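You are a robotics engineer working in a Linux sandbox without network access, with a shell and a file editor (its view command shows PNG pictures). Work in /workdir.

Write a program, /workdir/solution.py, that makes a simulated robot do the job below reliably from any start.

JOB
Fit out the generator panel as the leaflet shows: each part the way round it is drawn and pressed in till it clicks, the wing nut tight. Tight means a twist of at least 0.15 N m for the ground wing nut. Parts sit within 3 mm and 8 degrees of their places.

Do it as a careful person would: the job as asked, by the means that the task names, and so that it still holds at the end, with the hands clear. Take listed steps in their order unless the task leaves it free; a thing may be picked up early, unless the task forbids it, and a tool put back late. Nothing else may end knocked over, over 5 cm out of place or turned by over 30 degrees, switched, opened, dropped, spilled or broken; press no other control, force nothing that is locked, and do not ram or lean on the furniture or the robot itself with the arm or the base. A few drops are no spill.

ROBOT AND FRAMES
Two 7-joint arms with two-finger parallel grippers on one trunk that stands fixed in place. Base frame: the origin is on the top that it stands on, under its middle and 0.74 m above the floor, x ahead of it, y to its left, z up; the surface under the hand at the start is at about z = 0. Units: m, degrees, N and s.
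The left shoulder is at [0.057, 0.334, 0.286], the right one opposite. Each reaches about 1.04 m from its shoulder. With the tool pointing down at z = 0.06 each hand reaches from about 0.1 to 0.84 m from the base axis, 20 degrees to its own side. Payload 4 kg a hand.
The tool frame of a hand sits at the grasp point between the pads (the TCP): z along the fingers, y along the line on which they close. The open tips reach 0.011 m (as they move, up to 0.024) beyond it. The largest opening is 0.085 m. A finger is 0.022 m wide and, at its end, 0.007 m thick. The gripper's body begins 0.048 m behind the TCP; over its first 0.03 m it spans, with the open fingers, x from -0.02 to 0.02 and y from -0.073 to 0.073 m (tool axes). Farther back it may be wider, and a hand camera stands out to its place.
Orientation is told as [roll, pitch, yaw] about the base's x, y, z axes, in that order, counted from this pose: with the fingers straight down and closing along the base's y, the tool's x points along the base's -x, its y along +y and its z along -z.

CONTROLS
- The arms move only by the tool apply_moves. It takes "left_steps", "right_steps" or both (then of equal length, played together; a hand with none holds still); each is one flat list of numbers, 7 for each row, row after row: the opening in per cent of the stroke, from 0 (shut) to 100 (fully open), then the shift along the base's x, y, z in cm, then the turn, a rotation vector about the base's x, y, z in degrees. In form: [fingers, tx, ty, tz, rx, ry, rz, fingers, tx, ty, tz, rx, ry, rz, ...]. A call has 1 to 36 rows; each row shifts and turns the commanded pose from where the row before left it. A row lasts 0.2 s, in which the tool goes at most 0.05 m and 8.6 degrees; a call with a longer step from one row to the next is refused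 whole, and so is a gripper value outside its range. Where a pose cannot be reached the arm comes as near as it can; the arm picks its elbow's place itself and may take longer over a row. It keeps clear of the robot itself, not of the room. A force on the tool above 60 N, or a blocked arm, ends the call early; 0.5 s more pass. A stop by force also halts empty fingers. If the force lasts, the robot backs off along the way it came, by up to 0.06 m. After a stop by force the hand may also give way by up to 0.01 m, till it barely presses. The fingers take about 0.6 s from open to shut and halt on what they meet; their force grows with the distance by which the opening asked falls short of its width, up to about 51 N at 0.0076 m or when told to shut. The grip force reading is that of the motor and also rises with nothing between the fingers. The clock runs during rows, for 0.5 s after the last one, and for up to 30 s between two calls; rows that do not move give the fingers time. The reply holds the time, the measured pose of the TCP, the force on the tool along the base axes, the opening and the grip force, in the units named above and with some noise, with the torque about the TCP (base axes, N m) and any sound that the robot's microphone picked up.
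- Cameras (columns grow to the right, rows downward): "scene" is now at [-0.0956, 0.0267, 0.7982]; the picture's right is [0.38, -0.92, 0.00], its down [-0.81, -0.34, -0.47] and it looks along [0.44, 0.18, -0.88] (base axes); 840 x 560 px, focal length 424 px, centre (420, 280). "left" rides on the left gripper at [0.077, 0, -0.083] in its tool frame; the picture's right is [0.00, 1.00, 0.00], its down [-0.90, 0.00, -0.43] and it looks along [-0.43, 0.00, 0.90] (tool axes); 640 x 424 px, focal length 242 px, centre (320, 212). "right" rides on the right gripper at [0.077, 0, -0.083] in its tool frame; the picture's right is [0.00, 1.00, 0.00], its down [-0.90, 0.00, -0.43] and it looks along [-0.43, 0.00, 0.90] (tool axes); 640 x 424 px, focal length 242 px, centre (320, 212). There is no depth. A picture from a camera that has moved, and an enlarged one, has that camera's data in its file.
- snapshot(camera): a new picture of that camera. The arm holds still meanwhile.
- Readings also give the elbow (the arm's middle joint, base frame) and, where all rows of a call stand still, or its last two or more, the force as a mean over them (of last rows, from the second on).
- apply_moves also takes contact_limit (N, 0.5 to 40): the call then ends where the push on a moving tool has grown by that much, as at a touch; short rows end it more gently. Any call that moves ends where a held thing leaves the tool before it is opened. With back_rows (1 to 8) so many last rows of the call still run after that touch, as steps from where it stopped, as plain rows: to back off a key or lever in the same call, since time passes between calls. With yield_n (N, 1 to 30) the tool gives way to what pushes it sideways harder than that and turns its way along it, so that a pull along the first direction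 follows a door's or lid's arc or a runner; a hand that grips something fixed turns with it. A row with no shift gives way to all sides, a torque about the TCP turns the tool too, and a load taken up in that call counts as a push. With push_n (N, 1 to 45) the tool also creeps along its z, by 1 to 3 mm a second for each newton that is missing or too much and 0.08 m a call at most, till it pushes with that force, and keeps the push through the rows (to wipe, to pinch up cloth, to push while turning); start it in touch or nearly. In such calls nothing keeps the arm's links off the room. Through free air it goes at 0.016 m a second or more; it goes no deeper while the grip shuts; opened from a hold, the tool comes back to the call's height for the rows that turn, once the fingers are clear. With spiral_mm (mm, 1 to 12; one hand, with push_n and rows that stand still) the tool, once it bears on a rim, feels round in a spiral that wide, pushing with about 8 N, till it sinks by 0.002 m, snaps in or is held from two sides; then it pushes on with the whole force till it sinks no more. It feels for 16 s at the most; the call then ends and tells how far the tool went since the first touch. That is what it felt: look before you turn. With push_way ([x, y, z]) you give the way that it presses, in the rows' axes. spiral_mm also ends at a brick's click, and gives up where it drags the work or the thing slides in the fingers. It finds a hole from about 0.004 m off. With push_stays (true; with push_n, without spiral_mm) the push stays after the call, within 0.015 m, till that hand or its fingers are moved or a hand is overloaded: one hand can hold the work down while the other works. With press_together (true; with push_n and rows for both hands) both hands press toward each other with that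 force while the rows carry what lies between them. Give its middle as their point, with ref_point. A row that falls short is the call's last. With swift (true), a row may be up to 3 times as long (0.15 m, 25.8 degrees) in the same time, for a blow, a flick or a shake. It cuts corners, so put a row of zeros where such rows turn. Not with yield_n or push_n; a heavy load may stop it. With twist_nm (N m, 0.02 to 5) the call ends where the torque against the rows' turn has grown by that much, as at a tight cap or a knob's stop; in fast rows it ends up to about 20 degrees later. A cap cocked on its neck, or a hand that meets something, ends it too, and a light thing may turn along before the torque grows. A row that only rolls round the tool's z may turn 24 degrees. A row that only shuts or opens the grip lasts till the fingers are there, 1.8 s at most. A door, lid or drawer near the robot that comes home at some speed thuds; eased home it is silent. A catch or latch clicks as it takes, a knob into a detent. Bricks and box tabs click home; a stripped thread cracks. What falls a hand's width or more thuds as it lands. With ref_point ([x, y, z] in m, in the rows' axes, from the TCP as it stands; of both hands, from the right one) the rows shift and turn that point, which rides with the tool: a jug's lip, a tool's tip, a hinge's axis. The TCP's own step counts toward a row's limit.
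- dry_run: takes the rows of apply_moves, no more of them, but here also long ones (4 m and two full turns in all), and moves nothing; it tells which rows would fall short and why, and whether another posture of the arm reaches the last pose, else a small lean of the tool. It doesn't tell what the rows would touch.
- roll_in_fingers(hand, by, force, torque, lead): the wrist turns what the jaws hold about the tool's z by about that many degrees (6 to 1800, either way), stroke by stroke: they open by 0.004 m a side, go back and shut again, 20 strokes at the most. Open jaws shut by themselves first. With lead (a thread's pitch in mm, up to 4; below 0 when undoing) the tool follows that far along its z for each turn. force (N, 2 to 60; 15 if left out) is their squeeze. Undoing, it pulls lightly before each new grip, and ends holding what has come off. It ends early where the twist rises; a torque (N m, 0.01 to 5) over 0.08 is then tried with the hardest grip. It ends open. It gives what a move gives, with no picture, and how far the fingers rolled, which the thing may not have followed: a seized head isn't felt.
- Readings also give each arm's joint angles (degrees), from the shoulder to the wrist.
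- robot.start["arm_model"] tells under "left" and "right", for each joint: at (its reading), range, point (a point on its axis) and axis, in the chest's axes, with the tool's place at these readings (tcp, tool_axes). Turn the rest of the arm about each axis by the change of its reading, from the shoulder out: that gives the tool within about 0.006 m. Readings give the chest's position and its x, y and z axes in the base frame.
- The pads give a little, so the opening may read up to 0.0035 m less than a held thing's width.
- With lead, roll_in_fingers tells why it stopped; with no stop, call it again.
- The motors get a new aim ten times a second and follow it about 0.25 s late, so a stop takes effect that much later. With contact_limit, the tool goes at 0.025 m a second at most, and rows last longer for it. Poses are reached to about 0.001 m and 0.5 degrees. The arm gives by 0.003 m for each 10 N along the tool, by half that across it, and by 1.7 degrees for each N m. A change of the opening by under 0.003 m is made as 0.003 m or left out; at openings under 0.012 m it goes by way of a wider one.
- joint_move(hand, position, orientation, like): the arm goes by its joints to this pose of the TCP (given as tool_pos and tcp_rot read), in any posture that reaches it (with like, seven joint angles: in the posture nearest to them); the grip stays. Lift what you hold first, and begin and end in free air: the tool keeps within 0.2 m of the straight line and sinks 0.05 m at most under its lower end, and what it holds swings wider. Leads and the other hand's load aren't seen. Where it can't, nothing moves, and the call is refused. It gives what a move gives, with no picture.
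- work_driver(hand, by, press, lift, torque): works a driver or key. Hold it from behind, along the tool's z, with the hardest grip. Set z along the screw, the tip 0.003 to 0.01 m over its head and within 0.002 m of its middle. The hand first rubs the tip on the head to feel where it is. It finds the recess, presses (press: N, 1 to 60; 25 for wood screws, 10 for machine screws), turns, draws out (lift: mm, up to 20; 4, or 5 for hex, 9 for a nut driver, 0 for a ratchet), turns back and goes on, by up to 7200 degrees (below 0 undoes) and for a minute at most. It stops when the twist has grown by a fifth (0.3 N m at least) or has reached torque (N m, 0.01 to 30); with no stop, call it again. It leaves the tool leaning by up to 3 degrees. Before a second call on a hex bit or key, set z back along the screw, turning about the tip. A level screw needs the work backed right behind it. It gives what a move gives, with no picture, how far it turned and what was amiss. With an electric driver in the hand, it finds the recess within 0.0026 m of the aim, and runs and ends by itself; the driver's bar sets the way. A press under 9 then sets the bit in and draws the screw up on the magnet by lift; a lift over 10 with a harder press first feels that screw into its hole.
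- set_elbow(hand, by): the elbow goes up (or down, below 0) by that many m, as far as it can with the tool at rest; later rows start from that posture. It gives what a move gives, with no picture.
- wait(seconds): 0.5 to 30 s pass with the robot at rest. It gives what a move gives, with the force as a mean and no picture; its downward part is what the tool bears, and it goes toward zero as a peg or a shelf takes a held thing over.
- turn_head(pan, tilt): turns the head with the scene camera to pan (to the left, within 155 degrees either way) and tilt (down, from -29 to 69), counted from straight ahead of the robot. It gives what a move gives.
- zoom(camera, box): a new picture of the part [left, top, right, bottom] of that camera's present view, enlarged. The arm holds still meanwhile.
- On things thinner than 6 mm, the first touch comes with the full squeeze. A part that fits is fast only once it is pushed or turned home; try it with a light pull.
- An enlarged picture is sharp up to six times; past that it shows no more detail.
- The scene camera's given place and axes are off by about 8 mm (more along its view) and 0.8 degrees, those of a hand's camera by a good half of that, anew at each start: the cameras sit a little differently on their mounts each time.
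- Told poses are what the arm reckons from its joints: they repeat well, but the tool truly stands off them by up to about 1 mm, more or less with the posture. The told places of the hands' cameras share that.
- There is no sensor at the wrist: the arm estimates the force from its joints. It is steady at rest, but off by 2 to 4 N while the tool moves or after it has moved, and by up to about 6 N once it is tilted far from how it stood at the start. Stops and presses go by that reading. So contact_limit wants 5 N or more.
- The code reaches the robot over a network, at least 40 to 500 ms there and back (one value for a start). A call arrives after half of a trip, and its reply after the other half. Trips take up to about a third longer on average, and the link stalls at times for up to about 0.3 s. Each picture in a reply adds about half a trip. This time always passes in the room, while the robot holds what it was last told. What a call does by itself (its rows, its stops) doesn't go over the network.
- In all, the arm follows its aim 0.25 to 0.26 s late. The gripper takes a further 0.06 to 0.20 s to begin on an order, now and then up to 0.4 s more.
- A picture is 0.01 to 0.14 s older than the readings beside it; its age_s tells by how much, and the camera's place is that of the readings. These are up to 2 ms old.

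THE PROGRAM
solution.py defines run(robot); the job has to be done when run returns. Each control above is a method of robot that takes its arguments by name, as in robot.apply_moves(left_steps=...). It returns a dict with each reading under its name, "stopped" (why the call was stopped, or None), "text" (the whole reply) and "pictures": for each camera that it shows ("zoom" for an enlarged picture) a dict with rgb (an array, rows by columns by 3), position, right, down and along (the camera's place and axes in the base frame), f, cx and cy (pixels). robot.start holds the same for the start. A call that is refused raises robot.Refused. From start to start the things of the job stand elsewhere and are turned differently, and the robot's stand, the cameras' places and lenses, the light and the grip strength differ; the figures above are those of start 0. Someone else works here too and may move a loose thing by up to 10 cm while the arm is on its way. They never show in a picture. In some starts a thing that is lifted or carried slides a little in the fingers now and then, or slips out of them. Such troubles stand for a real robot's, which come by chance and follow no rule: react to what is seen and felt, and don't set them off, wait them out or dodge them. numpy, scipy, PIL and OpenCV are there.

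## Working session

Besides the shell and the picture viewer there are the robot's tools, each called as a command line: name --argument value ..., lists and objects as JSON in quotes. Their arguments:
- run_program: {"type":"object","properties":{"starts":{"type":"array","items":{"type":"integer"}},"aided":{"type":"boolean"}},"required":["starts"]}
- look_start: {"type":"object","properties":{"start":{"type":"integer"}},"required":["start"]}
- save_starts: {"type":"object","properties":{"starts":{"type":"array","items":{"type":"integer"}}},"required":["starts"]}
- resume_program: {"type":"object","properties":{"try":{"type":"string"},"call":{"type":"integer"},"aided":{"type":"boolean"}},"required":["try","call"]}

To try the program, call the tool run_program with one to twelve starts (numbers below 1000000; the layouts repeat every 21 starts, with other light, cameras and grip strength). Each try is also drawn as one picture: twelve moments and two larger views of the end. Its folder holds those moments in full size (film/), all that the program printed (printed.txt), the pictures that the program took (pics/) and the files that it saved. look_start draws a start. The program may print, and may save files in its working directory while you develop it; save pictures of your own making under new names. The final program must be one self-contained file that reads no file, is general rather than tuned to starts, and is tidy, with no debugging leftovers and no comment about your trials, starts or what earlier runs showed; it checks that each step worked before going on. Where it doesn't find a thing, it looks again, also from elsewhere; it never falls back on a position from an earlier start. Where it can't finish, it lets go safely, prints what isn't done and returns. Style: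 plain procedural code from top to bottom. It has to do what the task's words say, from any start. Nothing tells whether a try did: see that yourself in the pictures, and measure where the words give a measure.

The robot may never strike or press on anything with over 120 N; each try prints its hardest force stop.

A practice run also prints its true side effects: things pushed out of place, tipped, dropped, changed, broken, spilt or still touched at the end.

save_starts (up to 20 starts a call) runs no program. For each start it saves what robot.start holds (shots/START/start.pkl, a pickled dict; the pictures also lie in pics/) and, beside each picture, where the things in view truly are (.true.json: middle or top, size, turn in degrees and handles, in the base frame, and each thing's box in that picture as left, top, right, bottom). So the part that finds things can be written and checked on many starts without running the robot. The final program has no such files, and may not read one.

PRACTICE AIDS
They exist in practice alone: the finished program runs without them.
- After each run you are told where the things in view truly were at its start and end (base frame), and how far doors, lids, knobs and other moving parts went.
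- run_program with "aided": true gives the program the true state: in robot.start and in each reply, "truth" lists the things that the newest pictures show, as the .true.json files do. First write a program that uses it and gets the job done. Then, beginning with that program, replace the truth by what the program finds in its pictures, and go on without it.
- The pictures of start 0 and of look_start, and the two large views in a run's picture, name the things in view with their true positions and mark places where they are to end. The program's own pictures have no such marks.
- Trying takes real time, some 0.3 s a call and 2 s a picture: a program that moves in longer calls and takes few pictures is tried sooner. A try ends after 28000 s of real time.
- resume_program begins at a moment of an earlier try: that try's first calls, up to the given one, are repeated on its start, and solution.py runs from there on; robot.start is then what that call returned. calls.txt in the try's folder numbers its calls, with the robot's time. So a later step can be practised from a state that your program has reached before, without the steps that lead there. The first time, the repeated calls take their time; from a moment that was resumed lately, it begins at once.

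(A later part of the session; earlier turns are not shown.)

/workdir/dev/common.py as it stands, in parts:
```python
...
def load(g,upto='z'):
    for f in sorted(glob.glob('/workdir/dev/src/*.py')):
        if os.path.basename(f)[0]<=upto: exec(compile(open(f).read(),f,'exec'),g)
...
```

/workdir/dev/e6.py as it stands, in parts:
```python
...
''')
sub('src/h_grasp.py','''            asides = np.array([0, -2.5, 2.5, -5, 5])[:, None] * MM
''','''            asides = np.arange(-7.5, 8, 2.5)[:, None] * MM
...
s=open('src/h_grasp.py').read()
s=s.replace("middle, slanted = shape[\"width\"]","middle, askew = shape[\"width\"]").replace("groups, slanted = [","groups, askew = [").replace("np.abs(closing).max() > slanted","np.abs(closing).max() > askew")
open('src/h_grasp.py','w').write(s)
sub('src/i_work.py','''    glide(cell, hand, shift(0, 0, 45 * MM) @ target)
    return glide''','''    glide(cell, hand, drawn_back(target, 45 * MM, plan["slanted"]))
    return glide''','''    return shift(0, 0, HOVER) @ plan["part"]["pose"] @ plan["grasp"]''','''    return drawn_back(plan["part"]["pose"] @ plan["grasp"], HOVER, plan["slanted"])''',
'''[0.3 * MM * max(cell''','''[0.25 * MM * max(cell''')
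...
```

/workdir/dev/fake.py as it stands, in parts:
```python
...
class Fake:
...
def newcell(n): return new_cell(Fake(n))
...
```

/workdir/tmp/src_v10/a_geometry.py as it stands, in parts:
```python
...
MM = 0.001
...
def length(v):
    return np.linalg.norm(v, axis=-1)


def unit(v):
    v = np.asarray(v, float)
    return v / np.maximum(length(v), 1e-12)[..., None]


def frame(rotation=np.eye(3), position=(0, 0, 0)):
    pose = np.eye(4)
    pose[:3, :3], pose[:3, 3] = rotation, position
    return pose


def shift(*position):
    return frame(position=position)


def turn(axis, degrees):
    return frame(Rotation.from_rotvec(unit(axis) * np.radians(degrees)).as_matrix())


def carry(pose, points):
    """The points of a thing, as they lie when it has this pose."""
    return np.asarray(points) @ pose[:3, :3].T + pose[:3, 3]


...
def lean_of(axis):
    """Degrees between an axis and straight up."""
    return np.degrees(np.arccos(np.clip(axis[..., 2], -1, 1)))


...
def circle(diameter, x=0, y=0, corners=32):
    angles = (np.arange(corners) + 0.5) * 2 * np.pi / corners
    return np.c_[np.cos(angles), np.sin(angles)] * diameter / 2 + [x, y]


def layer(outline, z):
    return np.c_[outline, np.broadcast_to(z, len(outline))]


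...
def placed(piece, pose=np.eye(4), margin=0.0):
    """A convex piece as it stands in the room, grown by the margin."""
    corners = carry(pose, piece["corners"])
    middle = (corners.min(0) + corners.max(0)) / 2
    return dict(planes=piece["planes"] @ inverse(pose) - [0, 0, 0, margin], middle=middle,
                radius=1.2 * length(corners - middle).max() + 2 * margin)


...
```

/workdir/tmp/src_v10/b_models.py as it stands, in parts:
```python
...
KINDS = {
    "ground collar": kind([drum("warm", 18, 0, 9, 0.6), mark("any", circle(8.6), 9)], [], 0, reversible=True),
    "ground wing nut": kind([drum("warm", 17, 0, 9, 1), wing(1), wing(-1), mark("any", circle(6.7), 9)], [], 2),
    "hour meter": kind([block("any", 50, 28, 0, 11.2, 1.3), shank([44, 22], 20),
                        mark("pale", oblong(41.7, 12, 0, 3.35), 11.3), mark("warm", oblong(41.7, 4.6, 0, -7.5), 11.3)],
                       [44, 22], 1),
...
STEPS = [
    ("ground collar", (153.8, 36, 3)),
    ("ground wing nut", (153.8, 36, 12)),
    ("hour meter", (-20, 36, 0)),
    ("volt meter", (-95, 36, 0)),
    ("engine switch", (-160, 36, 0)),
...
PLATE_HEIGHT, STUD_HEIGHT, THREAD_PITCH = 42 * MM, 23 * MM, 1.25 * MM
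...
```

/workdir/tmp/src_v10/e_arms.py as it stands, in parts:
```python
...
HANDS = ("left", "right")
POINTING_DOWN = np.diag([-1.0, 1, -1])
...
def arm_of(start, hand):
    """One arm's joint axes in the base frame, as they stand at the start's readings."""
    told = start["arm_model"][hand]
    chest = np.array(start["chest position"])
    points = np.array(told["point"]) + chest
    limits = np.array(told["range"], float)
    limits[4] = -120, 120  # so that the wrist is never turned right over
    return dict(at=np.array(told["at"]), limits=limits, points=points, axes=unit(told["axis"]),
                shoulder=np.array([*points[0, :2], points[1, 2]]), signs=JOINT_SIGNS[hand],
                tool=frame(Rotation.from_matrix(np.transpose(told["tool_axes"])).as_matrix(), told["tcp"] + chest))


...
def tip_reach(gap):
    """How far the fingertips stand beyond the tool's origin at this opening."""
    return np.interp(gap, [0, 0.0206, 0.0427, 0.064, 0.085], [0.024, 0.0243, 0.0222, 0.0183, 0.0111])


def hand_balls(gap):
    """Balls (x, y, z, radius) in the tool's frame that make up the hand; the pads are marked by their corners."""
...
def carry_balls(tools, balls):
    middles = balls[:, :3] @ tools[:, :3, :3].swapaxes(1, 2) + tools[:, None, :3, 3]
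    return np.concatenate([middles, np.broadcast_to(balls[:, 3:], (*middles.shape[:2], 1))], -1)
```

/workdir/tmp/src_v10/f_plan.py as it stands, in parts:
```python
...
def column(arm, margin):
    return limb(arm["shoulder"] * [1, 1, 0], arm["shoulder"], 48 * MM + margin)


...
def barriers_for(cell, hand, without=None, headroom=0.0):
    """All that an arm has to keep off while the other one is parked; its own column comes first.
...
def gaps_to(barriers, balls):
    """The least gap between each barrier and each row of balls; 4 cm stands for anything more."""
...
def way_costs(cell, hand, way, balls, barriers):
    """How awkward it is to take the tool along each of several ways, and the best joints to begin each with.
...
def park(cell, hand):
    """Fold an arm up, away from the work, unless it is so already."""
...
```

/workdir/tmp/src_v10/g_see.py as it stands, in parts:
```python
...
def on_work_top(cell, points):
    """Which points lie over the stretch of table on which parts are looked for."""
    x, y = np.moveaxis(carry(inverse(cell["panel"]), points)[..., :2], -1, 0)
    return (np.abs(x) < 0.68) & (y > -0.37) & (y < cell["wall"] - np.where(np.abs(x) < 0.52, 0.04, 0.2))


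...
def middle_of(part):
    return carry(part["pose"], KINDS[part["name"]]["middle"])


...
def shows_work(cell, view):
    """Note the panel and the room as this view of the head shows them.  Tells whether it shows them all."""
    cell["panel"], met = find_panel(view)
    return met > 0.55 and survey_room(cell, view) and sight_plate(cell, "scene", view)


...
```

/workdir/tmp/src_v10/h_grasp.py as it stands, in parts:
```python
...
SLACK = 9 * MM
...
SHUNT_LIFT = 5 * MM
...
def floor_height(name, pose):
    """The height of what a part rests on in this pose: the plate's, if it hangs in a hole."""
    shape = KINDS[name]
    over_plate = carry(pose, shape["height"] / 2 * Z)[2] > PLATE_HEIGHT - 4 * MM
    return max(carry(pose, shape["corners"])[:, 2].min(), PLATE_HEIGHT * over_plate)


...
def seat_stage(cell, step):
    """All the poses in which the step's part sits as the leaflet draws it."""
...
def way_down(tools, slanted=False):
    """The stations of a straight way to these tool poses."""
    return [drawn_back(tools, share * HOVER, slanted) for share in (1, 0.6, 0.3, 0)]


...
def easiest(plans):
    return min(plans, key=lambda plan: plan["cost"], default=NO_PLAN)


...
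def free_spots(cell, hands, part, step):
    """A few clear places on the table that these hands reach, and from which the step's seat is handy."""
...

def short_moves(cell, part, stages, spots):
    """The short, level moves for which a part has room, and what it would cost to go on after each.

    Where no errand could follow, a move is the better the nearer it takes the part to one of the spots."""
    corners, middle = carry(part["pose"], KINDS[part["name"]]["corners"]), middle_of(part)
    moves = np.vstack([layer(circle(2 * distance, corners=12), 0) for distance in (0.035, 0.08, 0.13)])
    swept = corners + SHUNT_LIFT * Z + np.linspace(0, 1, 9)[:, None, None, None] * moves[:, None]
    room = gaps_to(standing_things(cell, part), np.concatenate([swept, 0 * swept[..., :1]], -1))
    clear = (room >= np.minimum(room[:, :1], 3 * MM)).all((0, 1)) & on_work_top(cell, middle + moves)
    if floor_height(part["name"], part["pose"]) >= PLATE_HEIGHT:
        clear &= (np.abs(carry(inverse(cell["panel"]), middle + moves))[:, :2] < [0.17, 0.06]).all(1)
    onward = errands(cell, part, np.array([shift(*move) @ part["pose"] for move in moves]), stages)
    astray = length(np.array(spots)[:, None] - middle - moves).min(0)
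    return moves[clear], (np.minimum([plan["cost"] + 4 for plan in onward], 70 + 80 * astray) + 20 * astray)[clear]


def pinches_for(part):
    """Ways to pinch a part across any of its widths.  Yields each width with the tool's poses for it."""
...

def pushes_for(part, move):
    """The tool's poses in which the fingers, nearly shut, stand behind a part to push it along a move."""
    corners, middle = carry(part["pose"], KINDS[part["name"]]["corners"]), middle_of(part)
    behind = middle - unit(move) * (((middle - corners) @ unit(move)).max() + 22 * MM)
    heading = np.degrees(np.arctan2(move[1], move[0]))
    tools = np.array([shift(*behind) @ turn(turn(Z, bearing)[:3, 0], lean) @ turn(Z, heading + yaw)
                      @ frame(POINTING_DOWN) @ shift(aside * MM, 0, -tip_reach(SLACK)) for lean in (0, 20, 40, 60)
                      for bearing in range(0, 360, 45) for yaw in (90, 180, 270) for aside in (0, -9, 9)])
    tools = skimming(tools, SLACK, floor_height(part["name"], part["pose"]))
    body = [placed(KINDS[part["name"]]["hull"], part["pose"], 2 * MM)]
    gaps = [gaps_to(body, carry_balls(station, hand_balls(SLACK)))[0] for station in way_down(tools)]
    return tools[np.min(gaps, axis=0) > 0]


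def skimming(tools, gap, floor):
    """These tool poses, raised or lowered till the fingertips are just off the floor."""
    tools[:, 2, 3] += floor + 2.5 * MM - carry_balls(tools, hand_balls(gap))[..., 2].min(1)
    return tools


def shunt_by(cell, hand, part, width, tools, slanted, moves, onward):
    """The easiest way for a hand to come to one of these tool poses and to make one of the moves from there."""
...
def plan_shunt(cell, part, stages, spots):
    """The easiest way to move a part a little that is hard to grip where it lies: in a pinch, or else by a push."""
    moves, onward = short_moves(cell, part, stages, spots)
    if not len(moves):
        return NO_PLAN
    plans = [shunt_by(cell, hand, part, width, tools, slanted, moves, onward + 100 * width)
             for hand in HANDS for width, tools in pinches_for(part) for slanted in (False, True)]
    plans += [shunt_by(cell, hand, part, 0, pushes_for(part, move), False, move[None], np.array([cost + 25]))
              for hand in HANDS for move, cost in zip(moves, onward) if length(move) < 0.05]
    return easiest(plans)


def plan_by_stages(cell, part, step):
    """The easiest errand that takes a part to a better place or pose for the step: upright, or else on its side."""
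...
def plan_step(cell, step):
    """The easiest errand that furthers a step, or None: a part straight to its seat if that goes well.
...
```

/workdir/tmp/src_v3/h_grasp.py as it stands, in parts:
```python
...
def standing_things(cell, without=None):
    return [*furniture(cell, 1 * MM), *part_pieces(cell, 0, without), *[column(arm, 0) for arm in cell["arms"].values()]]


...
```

View /workdir/runs/040_start2023/pics/283_scene.png

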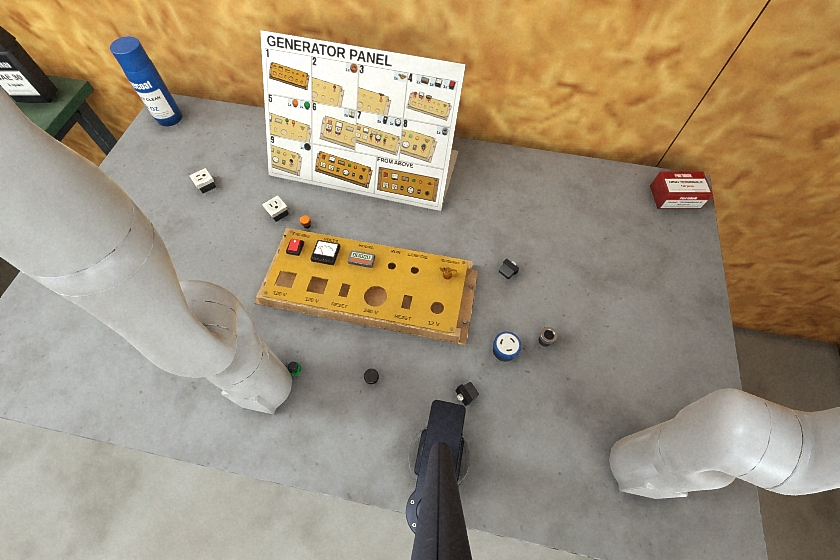

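```bash
cd /workdir/dev; cat > t_2023.py <<'E'
from fake import *
import json
def pic(run,n,cam):
    d=json.load(open(f'/workdir/runs/{run}/pics/{n:03d}_{cam}.json'));d['rgb']=cv2.imread(f'/workdir/runs/{run}/pics/{n:03d}_{cam}.png')[:,:,::-1].copy();return d
if __name__=='__main__':
    print(open('/workdir/runs/040_start2023/pics/284_zoom.json').read()[:600])
    cell=newcell(2023);t=time.time();print(shows_work(cell,cell['wide']['scene']),cell['wall'],cell['panel'][:3,3],round(time.time()-t,1))
    print(json.load(open('/workdir/shots/2023/pics/000_scene.true.json')))
    cell['doubt']=1*MM
    print([park(cell,h) for h in HANDS],cell['parked'])
    pickle.dump({k:v for k,v in cell.items() if k!='robot'},open('/workdir/tmp/c2023.pkl','wb'))
E
python3 t_2023.py; cat src/b_models.py | head -150
```

```text
{"position": [-0.0911, 0.0145, 0.7988], "right": [0.2071, -0.9783, 0.0], "down": [-0.8569, -0.1814, -0.4825], "along": [0.472, 0.0999, -0.8759], "f": 2599.7, "cx": 1152.0, "cy": -245.0, "age_s": 0.036}
True 0.47265111923977393 [0.2953 0.202  0.042 ] 1.8
{'time_s': 0.0, 'things': [{'name': 'ground collar', 'centre': [0.345, -0.304, 0.005], 'size': [0.018, 0.017, 0.009], 'yaw': 89.0, 'tilt': 0, 'foot_top_z': [0.0, 0.009], 'box': [614, 306, 625, 316]}, {'name': 'square outlet', 'centre': [0.476, 0.641, 0.017], 'size': [0.04, 0.04, 0.033], 'yaw': 48.0, 'tilt': 0, 'foot_top_z': [0.0, 0.033], 'box': [190, 168, 216, 194]}, {'name': 'square outlet', 'centre': [0.434, 0.448, 0.017], 'size': [0.04, 0.04, 0.033], 'yaw': -38.0, 'tilt': 0, 'foot_top_z': [0.0, 0.033], 'box': [262, 196, 289, 222]}, {'name': 'reset breaker', 'centre': [0.118, -0.03, 0.011], 'size': [0.022, 0.034, 0.035], 'yaw': -48.0, 'tilt': 79, 'foot_top_z': [-0.003, 0.025], 'box': [455, 382, 479, 406]}, {'name':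 'reset breaker', 'centre': [0.392, -0.076, 0.011], 'size': [0.022, 0.034, 0.035], 'yaw': 147.0, 'tilt': 79, 'foot_top_z': [-0.003, 0.025], 'box': [499, 258, 519, 279]}, {'name': 'round outlet', 'centre': [0.216, -0.088, 0.019], 'size': [0.05, 0.05, 0.037], 'yaw': -10.0, 'tilt': 0, 'foot_top_z': [0.0, 0.037], 'box': [493, 332, 521, 362]}, {'name': 'accessory port', 'centre': [0.252, -0.163, 0.017], 'size': [0.031, 0.031, 0.033], 'yaw': 88.0, 'tilt': 0, 'foot_top_z': [0.0, 0.033], 'box': [538, 327, 558, 347]}, {'name': 'engine switch', 'centre': [0.183, 0.567, 0.014], 'size': [0.028, 0.034, 0.035], 'yaw': -157.0, 'tilt': 79, 'foot_top_z': [-0.003, 0.031], 'box': [163, 289, 182, 299]}, {'name': 'volt meter', 'centre': [0.383, 0.525, 0.018], 'size': [0.048, 0.048, 0.035], 'yaw': -51.0, 'tilt': 0, 'foot_top_z': [0.0, 0.035], 'box': [218, 206, 249, 236]}, {'name': 'hour meter', 'centre': [0.447, 0.274, 0.016], 'size': [0.05, 0.028, 0.031], 'yaw': -123.0, 'tilt': 0, 'foot_top_z': [0.0, 0.031], 'box': [340, 205, 365, 230]}, {'name': 'green pilot light', 'centre': [0.174, 0.259, 0.013], 'size': [0.022, 0.022, 0.025], 'yaw': 135.0, 'tilt': 0, 'foot_top_z': [0.0, 0.025], 'box': [315, 326, 328, 340]}, {'name': 'orange pilot light', 'centre': [0.416, 0.374, 0.013], 'size': [0.022, 0.022, 0.025], 'yaw': 59.0, 'tilt': 0, 'foot_top_z': [0.0, 0.025], 'box': [300, 216, 311, 229]}, {'name': 'dust cap', 'centre': [0.113, 0.145, 0.009], 'size': [0.027, 0.027, 0.018], 'yaw': 129.0, 'tilt': 0, 'foot_top_z': [0.0, 0.018], 'box': [364, 369, 379, 384]}, {'name': 'ground wing nut', 'centre': [0.323, -0.166, 0.009], 'size': [0.034, 0.017, 0.017], 'yaw': -113.0, 'tilt': 0, 'foot_top_z': [0.0, 0.017], 'box': [543, 300, 559, 312]}, {'name': 'generator panel leaflet', 'centre': [0.622, 0.295, 0.133],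 'size': [0.42, 0.193, 0.265], 'yaw': -93.0, 'tilt': 0, 'foot_top_z': [0.0, 0.265], 'box': [262, 42, 466, 211]}]}
[True, True] {'left': array([-140.,    0.,    0.,   80.,    0.,  100.,    0.]), 'right': array([-20.,   0.,  -0.,  80.,  -0., 100.,  -0.])}

# ---------------------------------------------------------------- the things of the job
# A part's origin is the middle of the face that it sits on once it is fitted, and its axes are then
# the panel's: x to the reader's right, y away from the reader, z up.

def section(size, grown=0):
    return (circle if len(size) == 1 else oblong)(*(np.array(size) + grown))


def shank(size, depth):
    """The dark body that goes through the plate, with its lead-in."""
    lead = 2.2 if len(size) == 1 else 3
    return solid("dark", layer(section(size), 1), layer(section(size), lead - depth), layer(section(size, -3), -depth))


def near_rim(hole):
    """A hole's rim, to be looked for only on the side where the wall under it does not show."""
    piece = mark("dark", hole, -0.1)
    return dict(piece, edges=[[a, b, Z, -unit(outward) - 0.1 * Z, outward] for a, b, _, _, outward in piece["edges"]])


def curved_slot(bearing):
    angles = np.radians(bearing + np.linspace(-24.2, 24.2, 5))
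    ways = np.c_[np.cos(angles), np.sin(angles)]
    return np.vstack([13.8 * ways, 10.85 * ways[::-1]])


def wing(side):
    profile = [(5.5, 2), (14, 5.7), (17, 13), (15, 17), (9, 17), (5.5, 9.3)]
    return solid("warm", *[np.array([[side * x, y, z] for x, z in profile]) for y in (-1.7, 1.7)])


def grounded(pose, corners):
    """The pose raised or lowered until the lowest of these corners is at height zero."""
    return shift(0, 0, -carry(pose, corners)[:, 2].min()) @ pose


def resting_poses(pieces, alike):
    """The ways in which a part can lie still on a level top, upright first, each at height zero."""
    solids = [piece["corners"] for piece in pieces if piece["planes"] is not None]
    centre = np.average([piece.mean(0) for piece in solids], axis=0,
                        weights=[ConvexHull(piece).volume for piece in solids])
    corners = np.vstack(solids)
    planes = ConvexHull(corners).equations
    bearings = range(0, 360 // alike, 90) if alike else [0]
    downs = [carry(turn(Z, bearing) @ turn(Y, -lean), -Z) for lean in (0, 90, 155, 180) for bearing in bearings]
    poses = []
    for down, off in itertools.product(downs, (1.5, -1.5)):
        for _ in range(6):  # roll on to the face that lies under the centre of weight
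            drops = -(planes @ [*centre + off * MM * Z, 1]) / np.maximum(planes[:, :3] @ down, 1e-6)
            down = planes[drops.argmin(), :3]
        if all(pose[2, :3] @ down > -0.99 for pose in poses):
            poses.append(grounded(frame(Rotation.align_vectors([-Z], [down])[0].as_matrix()), corners))
    return poses


def leaning_poses(flange, alike):
    """Ways in which a fallen part may hang in a hole or lean on something, with its flange just over height zero."""
    bearings = range(0, 360 // alike, 30) if alike else [0]
    poses = [np.eye(4), *[turn(turn(Z, bearing)[:3, 0], lean) for lean in (15, 30, 45, 60) for bearing in bearings]]
    return [shift(0, 0, 3 * MM) @ grounded(pose, flange) for pose in poses]


def kind(pieces, body, alike, knob=(0, 0), reversible=False):
    """A kind of part.  Its first piece is the flange, by which it is held.

    body is the size of what goes through the plate, alike how often it looks the same in a full turn
    (0: always), knob the size of a control on it that the fingers must not press."""
    shape = model(pieces)
    flange, rests = pieces[0]["corners"], resting_poses(pieces, alike)
    return dict(shape, body=body, alike=alike, knob=np.array(knob) * MM, round=len(flange) > 32,
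                rests=[rest for rest in rests if not reversible or lean_of(rest[:3, 2]) < 100],
                leans=leaning_poses(flange, alike), hull=wrapping(shape["corners"]), width=np.ptp(flange, axis=0)[:2],
                height=flange[:, 2].max(), depth=-shape["corners"][:, 2].min())


def pilot_light(colour):
    return kind([drum(colour, 22, 0, 13, 1), shank([16], 12)], [16], 0)


def dust_cap(diameter):
    rim = [layer(circle(diameter), z) for z in (0, 22 - diameter / 2)]
    return kind([solid("dark", *rim, layer(circle(24), 10)), shank([18], 8)], [], 0)


KINDS = {
    "ground collar": kind([drum("warm", 18, 0, 9, 0.6), mark("any", circle(8.6), 9)], [], 0, reversible=True),
    "ground wing nut": kind([drum("warm", 17, 0, 9, 1), wing(1), wing(-1), mark("any", circle(6.7), 9)], [], 2),
    "hour meter": kind([block("any", 50, 28, 0, 11.2, 1.3), shank([44, 22], 20),
                        mark("pale", oblong(41.7, 12, 0, 3.35), 11.3), mark("warm", oblong(41.7, 4.6, 0, -7.5), 11.3)],
                       [44, 22], 1),
    "volt meter": kind([block("dark", 48, 48, 0, 11.2, 1.25), shank([42, 42], 23.8),
                        mark("pale", oblong(40.2, 29.6, 0, 5.25), 11.2)], [42, 42], 1),
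    "engine switch": kind([block("dark", 28, 34, 0, 9, 1.25), shank([22, 28], 18),
                           solid("warm", layer(oblong(18, 24), 9), layer(oblong(18, 24), [17, 17, 11, 11]))],
                          [22, 28], 1, knob=(18, 24)),
    "green pilot light": pilot_light("green"),
    "orange pilot light": pilot_light("warm"),
    "square outlet": kind([block("pale", 40, 40, 0, 11.2, 1.25), shank([34, 34], 21.7),
                           mark("dark", oblong(2.7, 10.4, -6.4, 4.3), 11.2),
                           mark("dark", oblong(2.7, 8.5, 6.4, 4.3), 11.2),
                           mark("dark", circle(7.6, 0, -7.85), 11.2)], [34, 34], 1),
    "reset breaker": kind([block("dark", 22, 34, 0, 11, 1.3), shank([16, 28], 18), drum("pale", 11, 9, 17, 1.2)],
                          [16, 28], 2, knob=(11, 11)),
    "round outlet": kind([drum("blue", 50, 0, 12.3, 1.2), shank([44], 24.9), mark("pale", circle(40.8), 12.3),
                          *[mark("dark", curved_slot(bearing), 12.3) for bearing in (90, 210, 330)]], [44], 3),
    "accessory port": kind([drum("any", 31, 0, 11, 0.5), shank([25], 22), mark("any", circle(21.4), 10.9)], [25], 0),
    "dust cap": dust_cap(27),
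}
GRIPPED = {**KINDS, "dust cap": dust_cap(26)}  # the cap gives between the fingers

COLLAR, NUT = "ground collar", "ground wing nut"
BARE_METAL = (COLLAR, NUT, "accessory port")  # these mirror what is round them, so less of their outline shows

# The leaflet's steps in their order: the part, and its seat from the middle of the plate's top (mm).
STEPS = [
    ("ground collar", (153.8, 36, 3)),
    ("ground wing nut", (153.8, 36, 12)),
    ("hour meter", (-20, 36, 0)),
    ("volt meter", (-95, 36, 0)),
    ("engine switch", (-160, 36, 0)),
    ("green pilot light", (42, 36, 0)),
    ("orange pilot light", (89, 36, 0)),
    ("square outlet", (-155, -36, 0)),
    ("square outlet", (-90, -36, 0)),
    ("reset breaker", (-35, -36, 0)),
    ("reset breaker", (89, -36, 0)),
    ("round outlet", (27, -36, 0)),
    ("accessory port", (148, -36, 0)),
    ("dust cap", (148, -36, 11)),
]
PLATE_HEIGHT, STUD_HEIGHT, THREAD_PITCH = 42 * MM, 23 * MM, 1.25 * MM
FINGER_TIGHT = 0.45  # N m: the 0.15 that the job asks for, and room for the error of the arm's reading

HOLES = [section(KINDS[name]["body"], 0.8) + seat[:2] for name, seat in STEPS if KINDS[name]["body"]]
PLATE = model([mark("any", oblong(380, 160), -0.1), *[mark("dark", hole, -0.1) for hole in HOLES]], 2.5 * MM)
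RIMS = model([near_rim(hole) for hole in HOLES])
FIXTURE = [solid("any", *[layer(oblong(400, 170), z) for z in (-42, -4)], layer(oblong(380, 160), -1)),
           solid("any", *[layer(oblong(430, 170), z) for z in (-42, -35)]),
           solid("any", *[layer(oblong(420, 94), z) for z in (-42, -28)]),
           drum("any", 7, 0, 23, 1, *STEPS[0][1][:2])]

# The leaflet is a card that stands like a tent; its origin is the middle of its foot.
LEAFLET = solid("pale", *[np.array([[x, 0, 0], [x, 146, 263], [x, 195, 0]]) for x in (-210, 210)])
LEAFLET_CORNERS = np.array([[210, 0, 0], [210, 146, 263], [-210, 146, 263], [-210, 0, 0]]) * MM
LEAFLET_FACE = model([dict(colour="pale", corners=LEAFLET_CORNERS, planes=None,
                           edges=[[a, b, -Y, Y, (a + b) / 2 - LEAFLET_CORNERS.mean(0)]
                                  for a, b in zip(LEAFLET_CORNERS, np.roll(LEAFLET_CORNERS, -1, axis=0))])], 5 * MM)
```

View /workdir/runs/040_start2023/pics/284_zoom.png

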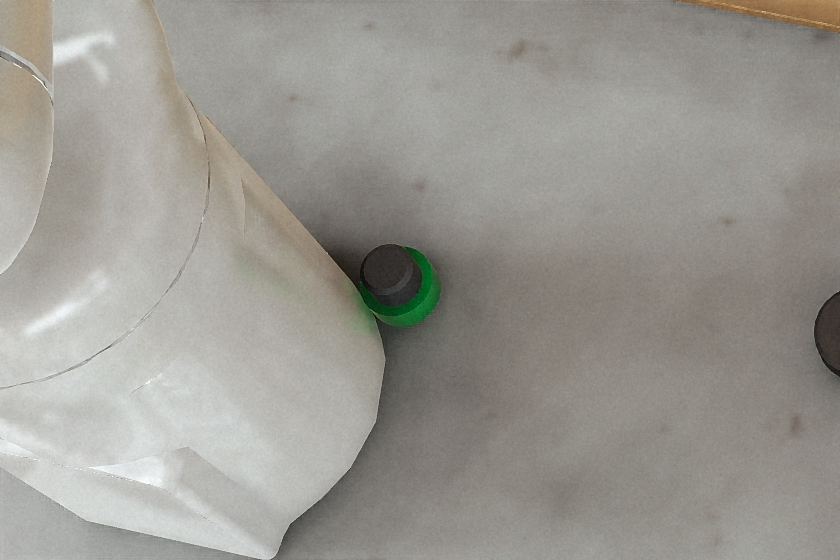

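```bash
cd /workdir/dev; cat > t_2023b.py <<'E'
from fake import *
import json
def setup(at=(0.10,0.289),name='green pilot light',rest=-1,yaw=0):
    cell=pickle.load(open('/workdir/tmp/c2023.pkl','rb'));cell['robot']=Fake(2023)
    tr=json.load(open('/workdir/shots/2023/pics/000_scene.true.json'))['things']
    k=[s[0] for s in STEPS].index(name)
    for n,seat in STEPS[:k]:
        cell['parts'].append(dict(name=n,pose=cell['panel']@shift(*np.multiply(seat,MM)),state='fitted',fallen=False))
    for t in tr:
        if t['name'] in [s[0] for s in STEPS[k+1:]] and t['name']!=name:
            cell['parts'].append(dict(name=t['name'],pose=shift(*t['centre'][:2],0)@turn(Z,t['yaw'])@KINDS[t['name']]['rests'][0],state='loose',fallen=False))
    P=turn(Z,yaw)@KINDS[name]['rests'][rest];P[:2,3]+=np.array(at)-carry(P,KINDS[name]['middle'])[:2]
    part=dict(name=name,pose=P,state='loose',fallen=False);cell['parts'].append(part)
    return cell,part,STEPS[k]
def desc(p,part):
    if p is None or np.isinf(p['cost']): return 'NONE'
    return '%s %.1f move %s lean %.0f w %.0f sl %d'%(p['hand'],p['cost'],(p['move'][:2]*1000).round() if 'move' in p else None,lean_of(-(part['pose']@p['grasp'])[:3,2]),p['width']*1000,p['slanted'])
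if __name__=='__main__':
    print([round(lean_of(r[:3,2])) for r in KINDS['green pilot light']['rests']])
    for at in [(0.10,0.289),(0.098,0.291),(0.096,0.293),(0.103,0.286)]:
        cell,part,step=setup(at)
        print(at,'from column',length(np.array(at)-cell['arms']['left']['shoulder'][:2]).round(4))
        t=time.time();print(' plan',desc(plan_step(cell,step),part),round(time.time()-t))
        spots=free_spots(cell,HANDS,part,step);st=[seat_stage(cell,step)]
        moves,onward=short_moves(cell,part,st,spots);print(' moves',len(moves),(moves[:,:2]*1000).round().tolist())
        for h in HANDS:
            b=barriers_for(cell,h,part)
            for w,tools in pinches_for(part):
                n=[int(np.isfinite(way_costs(cell,h,way_down(tools,s),hand_balls(w+SLACK),b)[0]).sum()) for s in (0,1)]
                if sum(n): print('  pinch',h,round(w*1000),n)
            for m in moves:
                if length(m)<0.05:
                    tools=pushes_for(part,m)
                    print('  push',h,(m[:2]*1000).round(),len(tools),[int(np.isfinite(way_costs(cell,h,way_down(tools,s),hand_balls(SLACK),b)[0]).sum()) for s in (0,1)])
E
python3 t_2023b.py
```

```text
[0, 90, 75, 180]
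(0.1, 0.289) from column 0.0573
 plan NONE 7
 moves 19 [[34.0, 9.0], [25.0, 25.0], [-25.0, -25.0], [-9.0, -34.0], [9.0, -34.0], [25.0, -25.0], [34.0, -9.0], [77.0, 21.0], [57.0, 57.0], [-57.0, -57.0], [-21.0, -77.0], [21.0, -77.0], [57.0, -57.0], [77.0, -21.0], [92.0, 92.0], [-92.0, -92.0], [-34.0, -126.0], [34.0, -126.0], [92.0, -92.0]]
  push left [34.  9.] 232 [0, 0]
  push left [25. 25.] 223 [7, 7]
  push left [-25. -25.] 223 [1, 1]
  push left [ -9. -34.] 232 [0, 0]
  push left [  9. -34.] 232 [0, 0]
  push left [ 25. -25.] 223 [0, 0]
  push left [34. -9.] 232 [0, 0]
  push right [34.  9.] 232 [0, 0]
  push right [25. 25.] 223 [8, 6]
  push right [-25. -25.] 223 [2, 2]
  push right [ -9. -34.] 232 [0, 0]
  push right [  9. -34.] 232 [0, 0]
  push right [ 25. -25.] 223 [0, 0]
  push right [34. -9.] 232 [0, 0]
(0.098, 0.291) from column 0.0545
 plan NONE 7
 moves 17 [[34.0, 9.0], [-9.0, -34.0], [9.0, -34.0], [25.0, -25.0], [34.0, -9.0], [77.0, 21.0], [57.0, 57.0], [-57.0, -57.0], [-21.0, -77.0], [21.0, -77.0], [57.0, -57.0], [77.0, -21.0], [92.0, 92.0], [-92.0, -92.0], [-34.0, -126.0], [34.0, -126.0], [92.0, -92.0]]
  push left [34.  9.] 232 [0, 0]
  push left [ -9. -34.] 232 [0, 0]
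  push left [  9. -34.] 232 [0, 0]
  push left [ 25. -25.] 223 [0, 0]
  push left [34. -9.] 232 [0, 0]
  push right [34.  9.] 232 [0, 0]
  push right [ -9. -34.] 232 [0, 0]
  push right [  9. -34.] 232 [0, 0]
  push right [ 25. -25.] 223 [0, 0]
  push right [34. -9.] 232 [0, 0]
(0.096, 0.293) from column 0.0517
 plan NONE 7
 moves 18 [[34.0, 9.0], [25.0, 25.0], [-9.0, -34.0], [9.0, -34.0], [25.0, -25.0], [34.0, -9.0], [77.0, 21.0], [57.0, 57.0], [-57.0, -57.0], [-21.0, -77.0], [21.0, -77.0], [57.0, -57.0], [77.0, -21.0], [92.0, 92.0], [-92.0, -92.0], [-34.0, -126.0], [34.0, -126.0], [92.0, -92.0]]
  push left [34.  9.] 232 [0, 0]
  push left [25. 25.] 223 [0, 0]
  push left [ -9. -34.] 232 [0, 0]
  push left [  9. -34.] 232 [0, 0]
  push left [ 25. -25.] 223 [0, 0]
  push left [34. -9.] 232 [0, 0]
  push right [34.  9.] 232 [0, 0]
  push right [25. 25.] 223 [0, 0]
  push right [ -9. -34.] 232 [0, 0]
  push right [  9. -34.] 232 [0, 0]
  push right [ 25. -25.] 223 [0, 0]
  push right [34. -9.] 232 [0, 0]
(0.103, 0.286) from column 0.0616
 plan right 138.4 move [25. 25.] lean 40 w 0 sl 0 7
 moves 18 [[34.0, 9.0], [25.0, 25.0], [-25.0, -25.0], [-9.0, -34.0], [9.0, -34.0], [25.0, -25.0], [34.0, -9.0], [77.0, 21.0], [57.0, 57.0], [-57.0, -57.0], [-21.0, -77.0], [21.0, -77.0], [57.0, -57.0], [77.0, -21.0], [-92.0, -92.0], [-34.0, -126.0], [34.0, -126.0], [92.0, -92.0]]
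  push left [34.  9.] 232 [0, 0]
  push left [25. 25.] 223 [12, 9]
  push left [-25. -25.] 223 [1, 1]
  push left [ -9. -34.] 232 [0, 0]
  push left [  9. -34.] 232 [0, 0]
  push left [ 25. -25.] 223 [0, 0]
  push left [34. -9.] 232 [0, 0]
  push right [34.  9.] 232 [0, 0]
  push right [25. 25.] 223 [13, 10]
  push right [-25. -25.] 223 [2, 2]
  push right [ -9. -34.] 232 [0, 0]
  push right [  9. -34.] 232 [0, 0]
  push right [ 25. -25.] 223 [0, 0]
  push right [34. -9.] 232 [0, 0]
```

```bash
cd /workdir/dev; nproc; free -g | head -2; sed -n 1,200p src/a_geometry.py | grep -n -A14 -E "^def (wrapping|placed|circle|solid)\b"; cat build.py; grep -ln "resume\|RESUME" *.py; python3 - <<'E'
from t_2023b import *
cell,part,step=setup()
for h in HANDS:
    a=cell['arms'][h];b=column(a,10*MM);print(h,a['shoulder'])
    out=[]
    for ang in range(0,360,10):
        r=np.arange(0.04,0.09,0.0002);P=np.c_[a['shoulder'][0]+r*np.cos(np.radians(ang)),a['shoulder'][1]+r*np.sin(np.radians(ang)),0*r+0.015,0*r]
        g=gaps_to([b],P[:,None])[0];out.append(round(r[(g>0).argmax()]*1000,1))
    print(out)
E
```

```text
2
               total        used        free      shared  buff/cache   available
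Mem:               3           0           3           0           0           3
75:def circle(diameter, x=0, y=0, corners=32):
76-    angles = (np.arange(corners) + 0.5) * 2 * np.pi / corners
77-    return np.c_[np.cos(angles), np.sin(angles)] * diameter / 2 + [x, y]
78-
79-
80-def layer(outline, z):
81-    return np.c_[outline, np.broadcast_to(z, len(outline))]
82-
83-
84:def solid(colour, *layers):
85-    """A convex piece: its corners, its face planes, and its edges with the normals beside them."""
86-    corners = np.vstack(layers) * MM
87-    hull = ConvexHull(corners)
88-    edges = []
89-    for face, plane, beside in zip(hull.simplices, hull.equations, hull.neighbors):
90-        for k, other in enumerate(hull.equations[beside]):
91-            if plane[:3] @ other[:3] < 0.99999 and tuple(plane) < tuple(other):
92-                edges.append([*corners[np.delete(face, k)], plane[:3], other[:3], plane[:3] + other[:3]])
93-    return dict(colour=colour, corners=corners, edges=edges, planes=np.unique(hull.equations.round(6), axis=0))
94-
95-
96-def block(colour, width, depth, low, high, bevel):
97-    return solid(colour, *[layer(oblong(width - 2 * bevel, depth - 2 * bevel), z) for z in (low, high)],
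98-                 *[layer(outline, z) for z in (low + bevel, high - bevel)
--
114:def wrapping(corners):
115-    """A convex piece with few faces that encloses these points."""
116-    ways = [way for way in itertools.product((-1, 0, 1), repeat=3) if way[2]]
117-    ways = unit(np.vstack([ways, carry(turn(Z, 11.25), layer(circle(2, corners=16), 0))]))
118-    return dict(corners=corners, planes=np.c_[ways, -(corners @ ways.T).max(0)])
119-
120-
121:def placed(piece, pose=np.eye(4), margin=0.0):
122-    """A convex piece as it stands in the room, grown by the margin."""
123-    corners = carry(pose, piece["corners"])
124-    middle = (corners.min(0) + corners.max(0)) / 2
125-    return dict(planes=piece["planes"] @ inverse(pose) - [0, 0, 0, margin], middle=middle,
126-                radius=1.2 * length(corners - middle).max() + 2 * margin)
127-
128-
129-def model(pieces, spacing=1.2 * MM):
130-    """Gather pieces, and set points along all their edges for the pictures to be searched at."""
131-    rows = []
132-    for index, piece in enumerate(pieces):
133-        darker = (piece["colour"] == "dark") - (piece["colour"] == "pale")
134-        for a, b, first, second, outward in piece["edges"]:
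135-            count = max(1, int(length(b - a) / spacing))
import sys,glob
s=''.join(open(f).read() for f in sorted(glob.glob('/workdir/dev/src/*.py')))
if 'final' not in sys.argv: s+=open('/workdir/dev/debug.py').read()
if 'drops' in sys.argv: s+=open('/workdir/dev/drops.py').read()
open('/workdir/solution.py','w').write(s);compile(s,'solution.py','exec');print(s.count('\n'),'lines')
left [0.0598 0.3299 0.2858]
[np.float64(58.2), np.float64(59.0), np.float64(58.2), np.float64(58.6), np.float64(58.4), np.float64(58.4), np.float64(58.6), np.float64(58.2), np.float64(59.0), np.float64(58.2), np.float64(59.0), np.float64(58.2), np.float64(58.6), np.float64(58.4), np.float64(58.4), np.float64(58.6), np.float64(58.2), np.float64(59.0), np.float64(58.2), np.float64(59.0), np.float64(58.2), np.float64(58.6), np.float64(58.4), np.float64(58.4), np.float64(58.6), np.float64(58.2), np.float64(59.0), np.float64(58.2), np.float64(59.0), np.float64(58.2), np.float64(58.6), np.float64(58.4), np.float64(58.4), np.float64(58.6), np.float64(58.2), np.float64(59.0)]
right [ 0.0598 -0.3301  0.2858]
[np.float64(58.2), np.float64(59.0), np.float64(58.2), np.float64(58.6), np.float64(58.4), np.float64(58.4), np.float64(58.6), np.float64(58.2), np.float64(59.0), np.float64(58.2), np.float64(59.0), np.float64(58.2), np.float64(58.6), np.float64(58.4), np.float64(58.4), np.float64(58.6), np.float64(58.2), np.float64(59.0), np.float64(58.2), np.float64(59.0), np.float64(58.2), np.float64(58.6), np.float64(58.4), np.float64(58.4), np.float64(58.6), np.float64(58.2), np.float64(59.0), np.float64(58.2), np.float64(59.0), np.float64(58.2), np.float64(58.6), np.float64(58.4), np.float64(58.4), np.float64(58.6), np.float64(58.2), np.float64(59.0)]
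```

```bash
cd /workdir/dev; cat > t_colsweep.py <<'E'
from t_2023b import *
cases=[('green pilot light',3),('green pilot light',0),('green pilot light',2),('dust cap',0),('ground collar',0),('ground collar',1),('reset breaker',2),('accessory port',1),('ground wing nut',0)]
half=int(sys.argv[1]);none=0;n=0
for name,rest in cases[half::2]:
    row=[]
    for hand,ang in [('left',-100),('left',-47),('left',-5),('left',38),('left',85),('right',110),('right',62),('right',15)]:
        cell,part,step=setup((0.2,0.0),name,rest,yaw=ang*2.3)
        c=cell['arms'][hand]['shoulder'][:2];u=np.array([np.cos(np.radians(ang)),np.sin(np.radians(ang))])
        cs=carry(part['pose'],KINDS[name]['corners'])[:,:2];m=middle_of(part)[:2]
        r=0.0465-((cs-m)@u).min()
        part['pose']=shift(*(c+r*u-m),0)@part['pose']
        p=plan_step(cell,step);n+=1;none+=p is None
        row.append('--' if p is None else p['hand'][0]+('G' if 'move' not in p else 'p' if p['width'] else 'P')+'%.0f'%p['cost'])
    print(name,rest,round(lean_of(KINDS[name]['rests'][rest][:3,2])),row,flush=True)
print('no plan',none,'of',n)
E
export OMP_NUM_THREADS=1 OPENBLAS_NUM_THREADS=1; time (python3 t_colsweep.py 0 > ../tmp/sw0.txt & python3 t_colsweep.py 1 > ../tmp/sw1.txt; wait); cat ../tmp/sw0.txt ../tmp/sw1.txt
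```

```text
green pilot light 3 180 ['--', '--', '--', '--', '--', '--', '--', '--']
green pilot light 2 75 ['lP143', '--', '--', '--', '--', 'lP121', '--', '--']
ground collar 0 0 ['--', '--', '--', '--', '--', '--', '--', '--']
reset breaker 2 80 ['lP143', 'rP140', '--', 'lP136', 'lP68', 'rP121', 'rP63', 'rP114']
ground wing nut 0 0 ['--', '--', '--', '--', '--', 'rP67', '--', 'rP60']
no plan 29 of 40
green pilot light 0 0 ['--', '--', '--', '--', '--', '--', '--', '--']
dust cap 0 0 ['--', 'rP58', '--', 'lP124', '--', '--', '--', '--']
ground collar 1 90 ['--', '--', '--', '--', '--', '--', '--', '--']
accessory port 1 82 ['rp42', 'rP61', 'rP62', 'lP138', 'lp38', 'lp40', '--', 'lG9']
no plan 23 of 32
real	3m54.076s
user	7m2.722s
sys	0m31.503s
```

```bash
cd /workdir/dev; python3 - <<'E'
p='src/h_grasp.py';s=open(p).read()
old=s[s.index('def short_moves'):s.index('    if floor_height(part["name"], part["pose"]) >= PLATE_HEIGHT:\n        clear')]
new='''def short_moves(cell, part, stages, spots):
    """The short, level moves for which a part has room, and what it would cost to go on after each.

    Some of them run along the side of the nearest column, as no other way leads off it.  Where no
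    errand could follow, a move is the better the nearer it takes the part to one of the spots."""
    corners, middle = carry(part["pose"], KINDS[part["name"]]["corners"]), middle_of(part)
    x, y, _ = min([middle - arm["shoulder"] for arm in cell["arms"].values()], key=length)
    moves = np.vstack([layer(circle(2 * distance, corners=12), 0) for distance in (0.035, 0.08, 0.13)])
    moves = carry(turn(Z, np.degrees(np.arctan2(y, x)) + 15), moves)
    swept = corners + SHUNT_LIFT * Z + np.linspace(0, 1, 9)[:, None, None, None] * moves[:, None]
    room = gaps_to(standing_things(cell, part), np.concatenate([swept, 0 * swept[..., :1]], -1))
    clear = (room >= np.minimum(room[:, :1] - 1 * MM, 3 * MM)).all((0, 1)) & on_work_top(cell, middle + moves)
'''
s=s.replace(old,new)
old=s[s.index('def pushes_for'):s.index('def skimming')]
new='''def pushes_for(part, move, aside):
    """The tool's poses in which the fingers, nearly shut, stand behind a part to push it along a move.

    They stand so far to either side of its middle, but only in ways in which they would not pass it by."""
    corners, middle = carry(part["pose"], KINDS[part["name"]]["corners"]), middle_of(part)
    run_up = unit(move) * (((middle - corners) @ unit(move)).max() + 22 * MM)
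    behind = shift(*middle - run_up) @ turn(Z, np.degrees(np.arctan2(move[1], move[0])))
    tools = np.array([behind @ shift(0, side, 0) @ turn(turn(Z, bearing)[:3, 0], lean) @ turn(Z, yaw)
                      @ frame(POINTING_DOWN) @ shift(0, 0, -tip_reach(SLACK)) for lean in (0, 20, 30, 40, 60)
                      for bearing in range(0, 360, 45) for yaw in (90, 180, 270) for side in {aside, -aside}])
    tools = skimming(tools, SLACK, floor_height(part["name"], part["pose"]))
    body = [placed(KINDS[part["name"]]["hull"], part["pose"], 2 * MM)]
    abreast, *before = [gaps_to(body, carry_balls(station, hand_balls(SLACK)))[0]
                        for station in (shift(*run_up) @ tools, *way_down(tools))]
    return tools[(abreast < -4 * MM) & (np.min(before, axis=0) > 0)]


'''
s=s.replace(old,new)
old=s[s.index('    plans += [shunt_by(cell, hand, part, 0, pushes_for'):s.index('    return easiest(plans)\n\n\ndef plan_by_stages')]
new='''    for move, cost in zip(moves, onward):
        for aside in np.arange(0, 15, 2) * MM if length(move) < 0.05 else ():
            tools, costs = pushes_for(part, move, aside), np.array([cost + 25 + 1000 * aside])
            pushes = [shunt_by(cell, hand, part, 0, tools, False, move[None], costs) for hand in HANDS]
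            plans += pushes
            if np.isfinite(easiest(pushes)["cost"]):
                break
'''
s=s.replace(old,new)
open(p,'w').write(s)
E
export OMP_NUM_THREADS=1 OPENBLAS_NUM_THREADS=1; time (python3 t_colsweep.py 0 > ../tmp/sw0.txt & python3 t_colsweep.py 1 > ../tmp/sw1.txt; wait); cat ../tmp/sw0.txt ../tmp/sw1.txt; cat drops.py
```

```text
green pilot light 3 180 ['rP154', 'rP149', 'lP151', 'lP149', 'lP154', 'rP127', 'lP121', 'rP123']
green pilot light 2 75 ['lP84', 'rP148', 'rP68', 'lP62', 'lP150', 'rP75', 'lP121', 'rP53']
ground collar 0 0 ['--', '--', '--', '--', '--', '--', '--', '--']
reset breaker 2 80 ['rP72', 'rP69', 'rP152', 'lP79', 'lP79', 'rP77', 'lP73', 'rP120']
ground wing nut 0 0 ['rP81', 'rP161', 'rP73', 'lP76', 'lP165', 'lP71', 'lP127', 'rP65']
no plan 8 of 40
green pilot light 0 0 ['rP154', 'rP149', 'lP151', 'lP149', 'lP154', 'rP81', 'lP121', 'rP123']
dust cap 0 0 ['rP69', 'rP65', 'lP131', 'lP71', 'lP67', 'lP68', 'lP64', 'rP67']
ground collar 1 90 ['rP161', '--', '--', '--', '--', '--', '--', '--']
accessory port 1 82 ['rp41', 'rP65', 'lP66', 'lP57', 'lp38', 'lp37', 'lP67', 'lG9']
no plan 7 of 32


# ======== practice harness: let parts fall
_done=set();_aim=aim;_step=do_step;_pick=pick_up
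def _drop(cell,part,off,how):
    hand=part['hand']
    if off.any(): glide(cell,hand,shift(*off)@tool_of(cell,hand))
    _say('DROP',part['name'],how,(off*1000).round())
    set_fingers(cell,hand,part['width']+0.004);set_fingers(cell,hand,0)
def pick_up(cell,plan):
    r=_pick(cell,plan)
    if r and _C['how']=='lift':
        _C['how']=None;_drop(cell,plan['part'],np.zeros(3),'lift');return still_held(cell,plan['part'])
    return r
def aim(cell,part,goal):
    rng=_C['rng'];how=_C['how'];_C['how']=None
    if how=='hover': _drop(cell,part,unit([*rng.normal(size=2),0])*rng.uniform(0.003,0.04)*(rng.random()<0.6),how)
    if how=='carry': _drop(cell,part,unit((cell['panel'][:3,3]-goal[:3,3])*[1,1,0]+[*rng.normal(size=2)*0.1,0])*rng.uniform(0.03,0.1)+Z*rng.uniform(0,0.03),how)
    return _aim(cell,part,goal)
def do_step(cell,step):
    rng=_C['rng']=np.random.default_rng(int(abs(cell['panel'][0,3]*1e7))+STEPS.index(step))
    _C['how']=rng.choice(['none','hover','carry','lift'],p=[.45,.25,.15,.15]);_step(cell,step);return True
real	5m23.334s
user	9m36.191s
sys	0m33.176s
```

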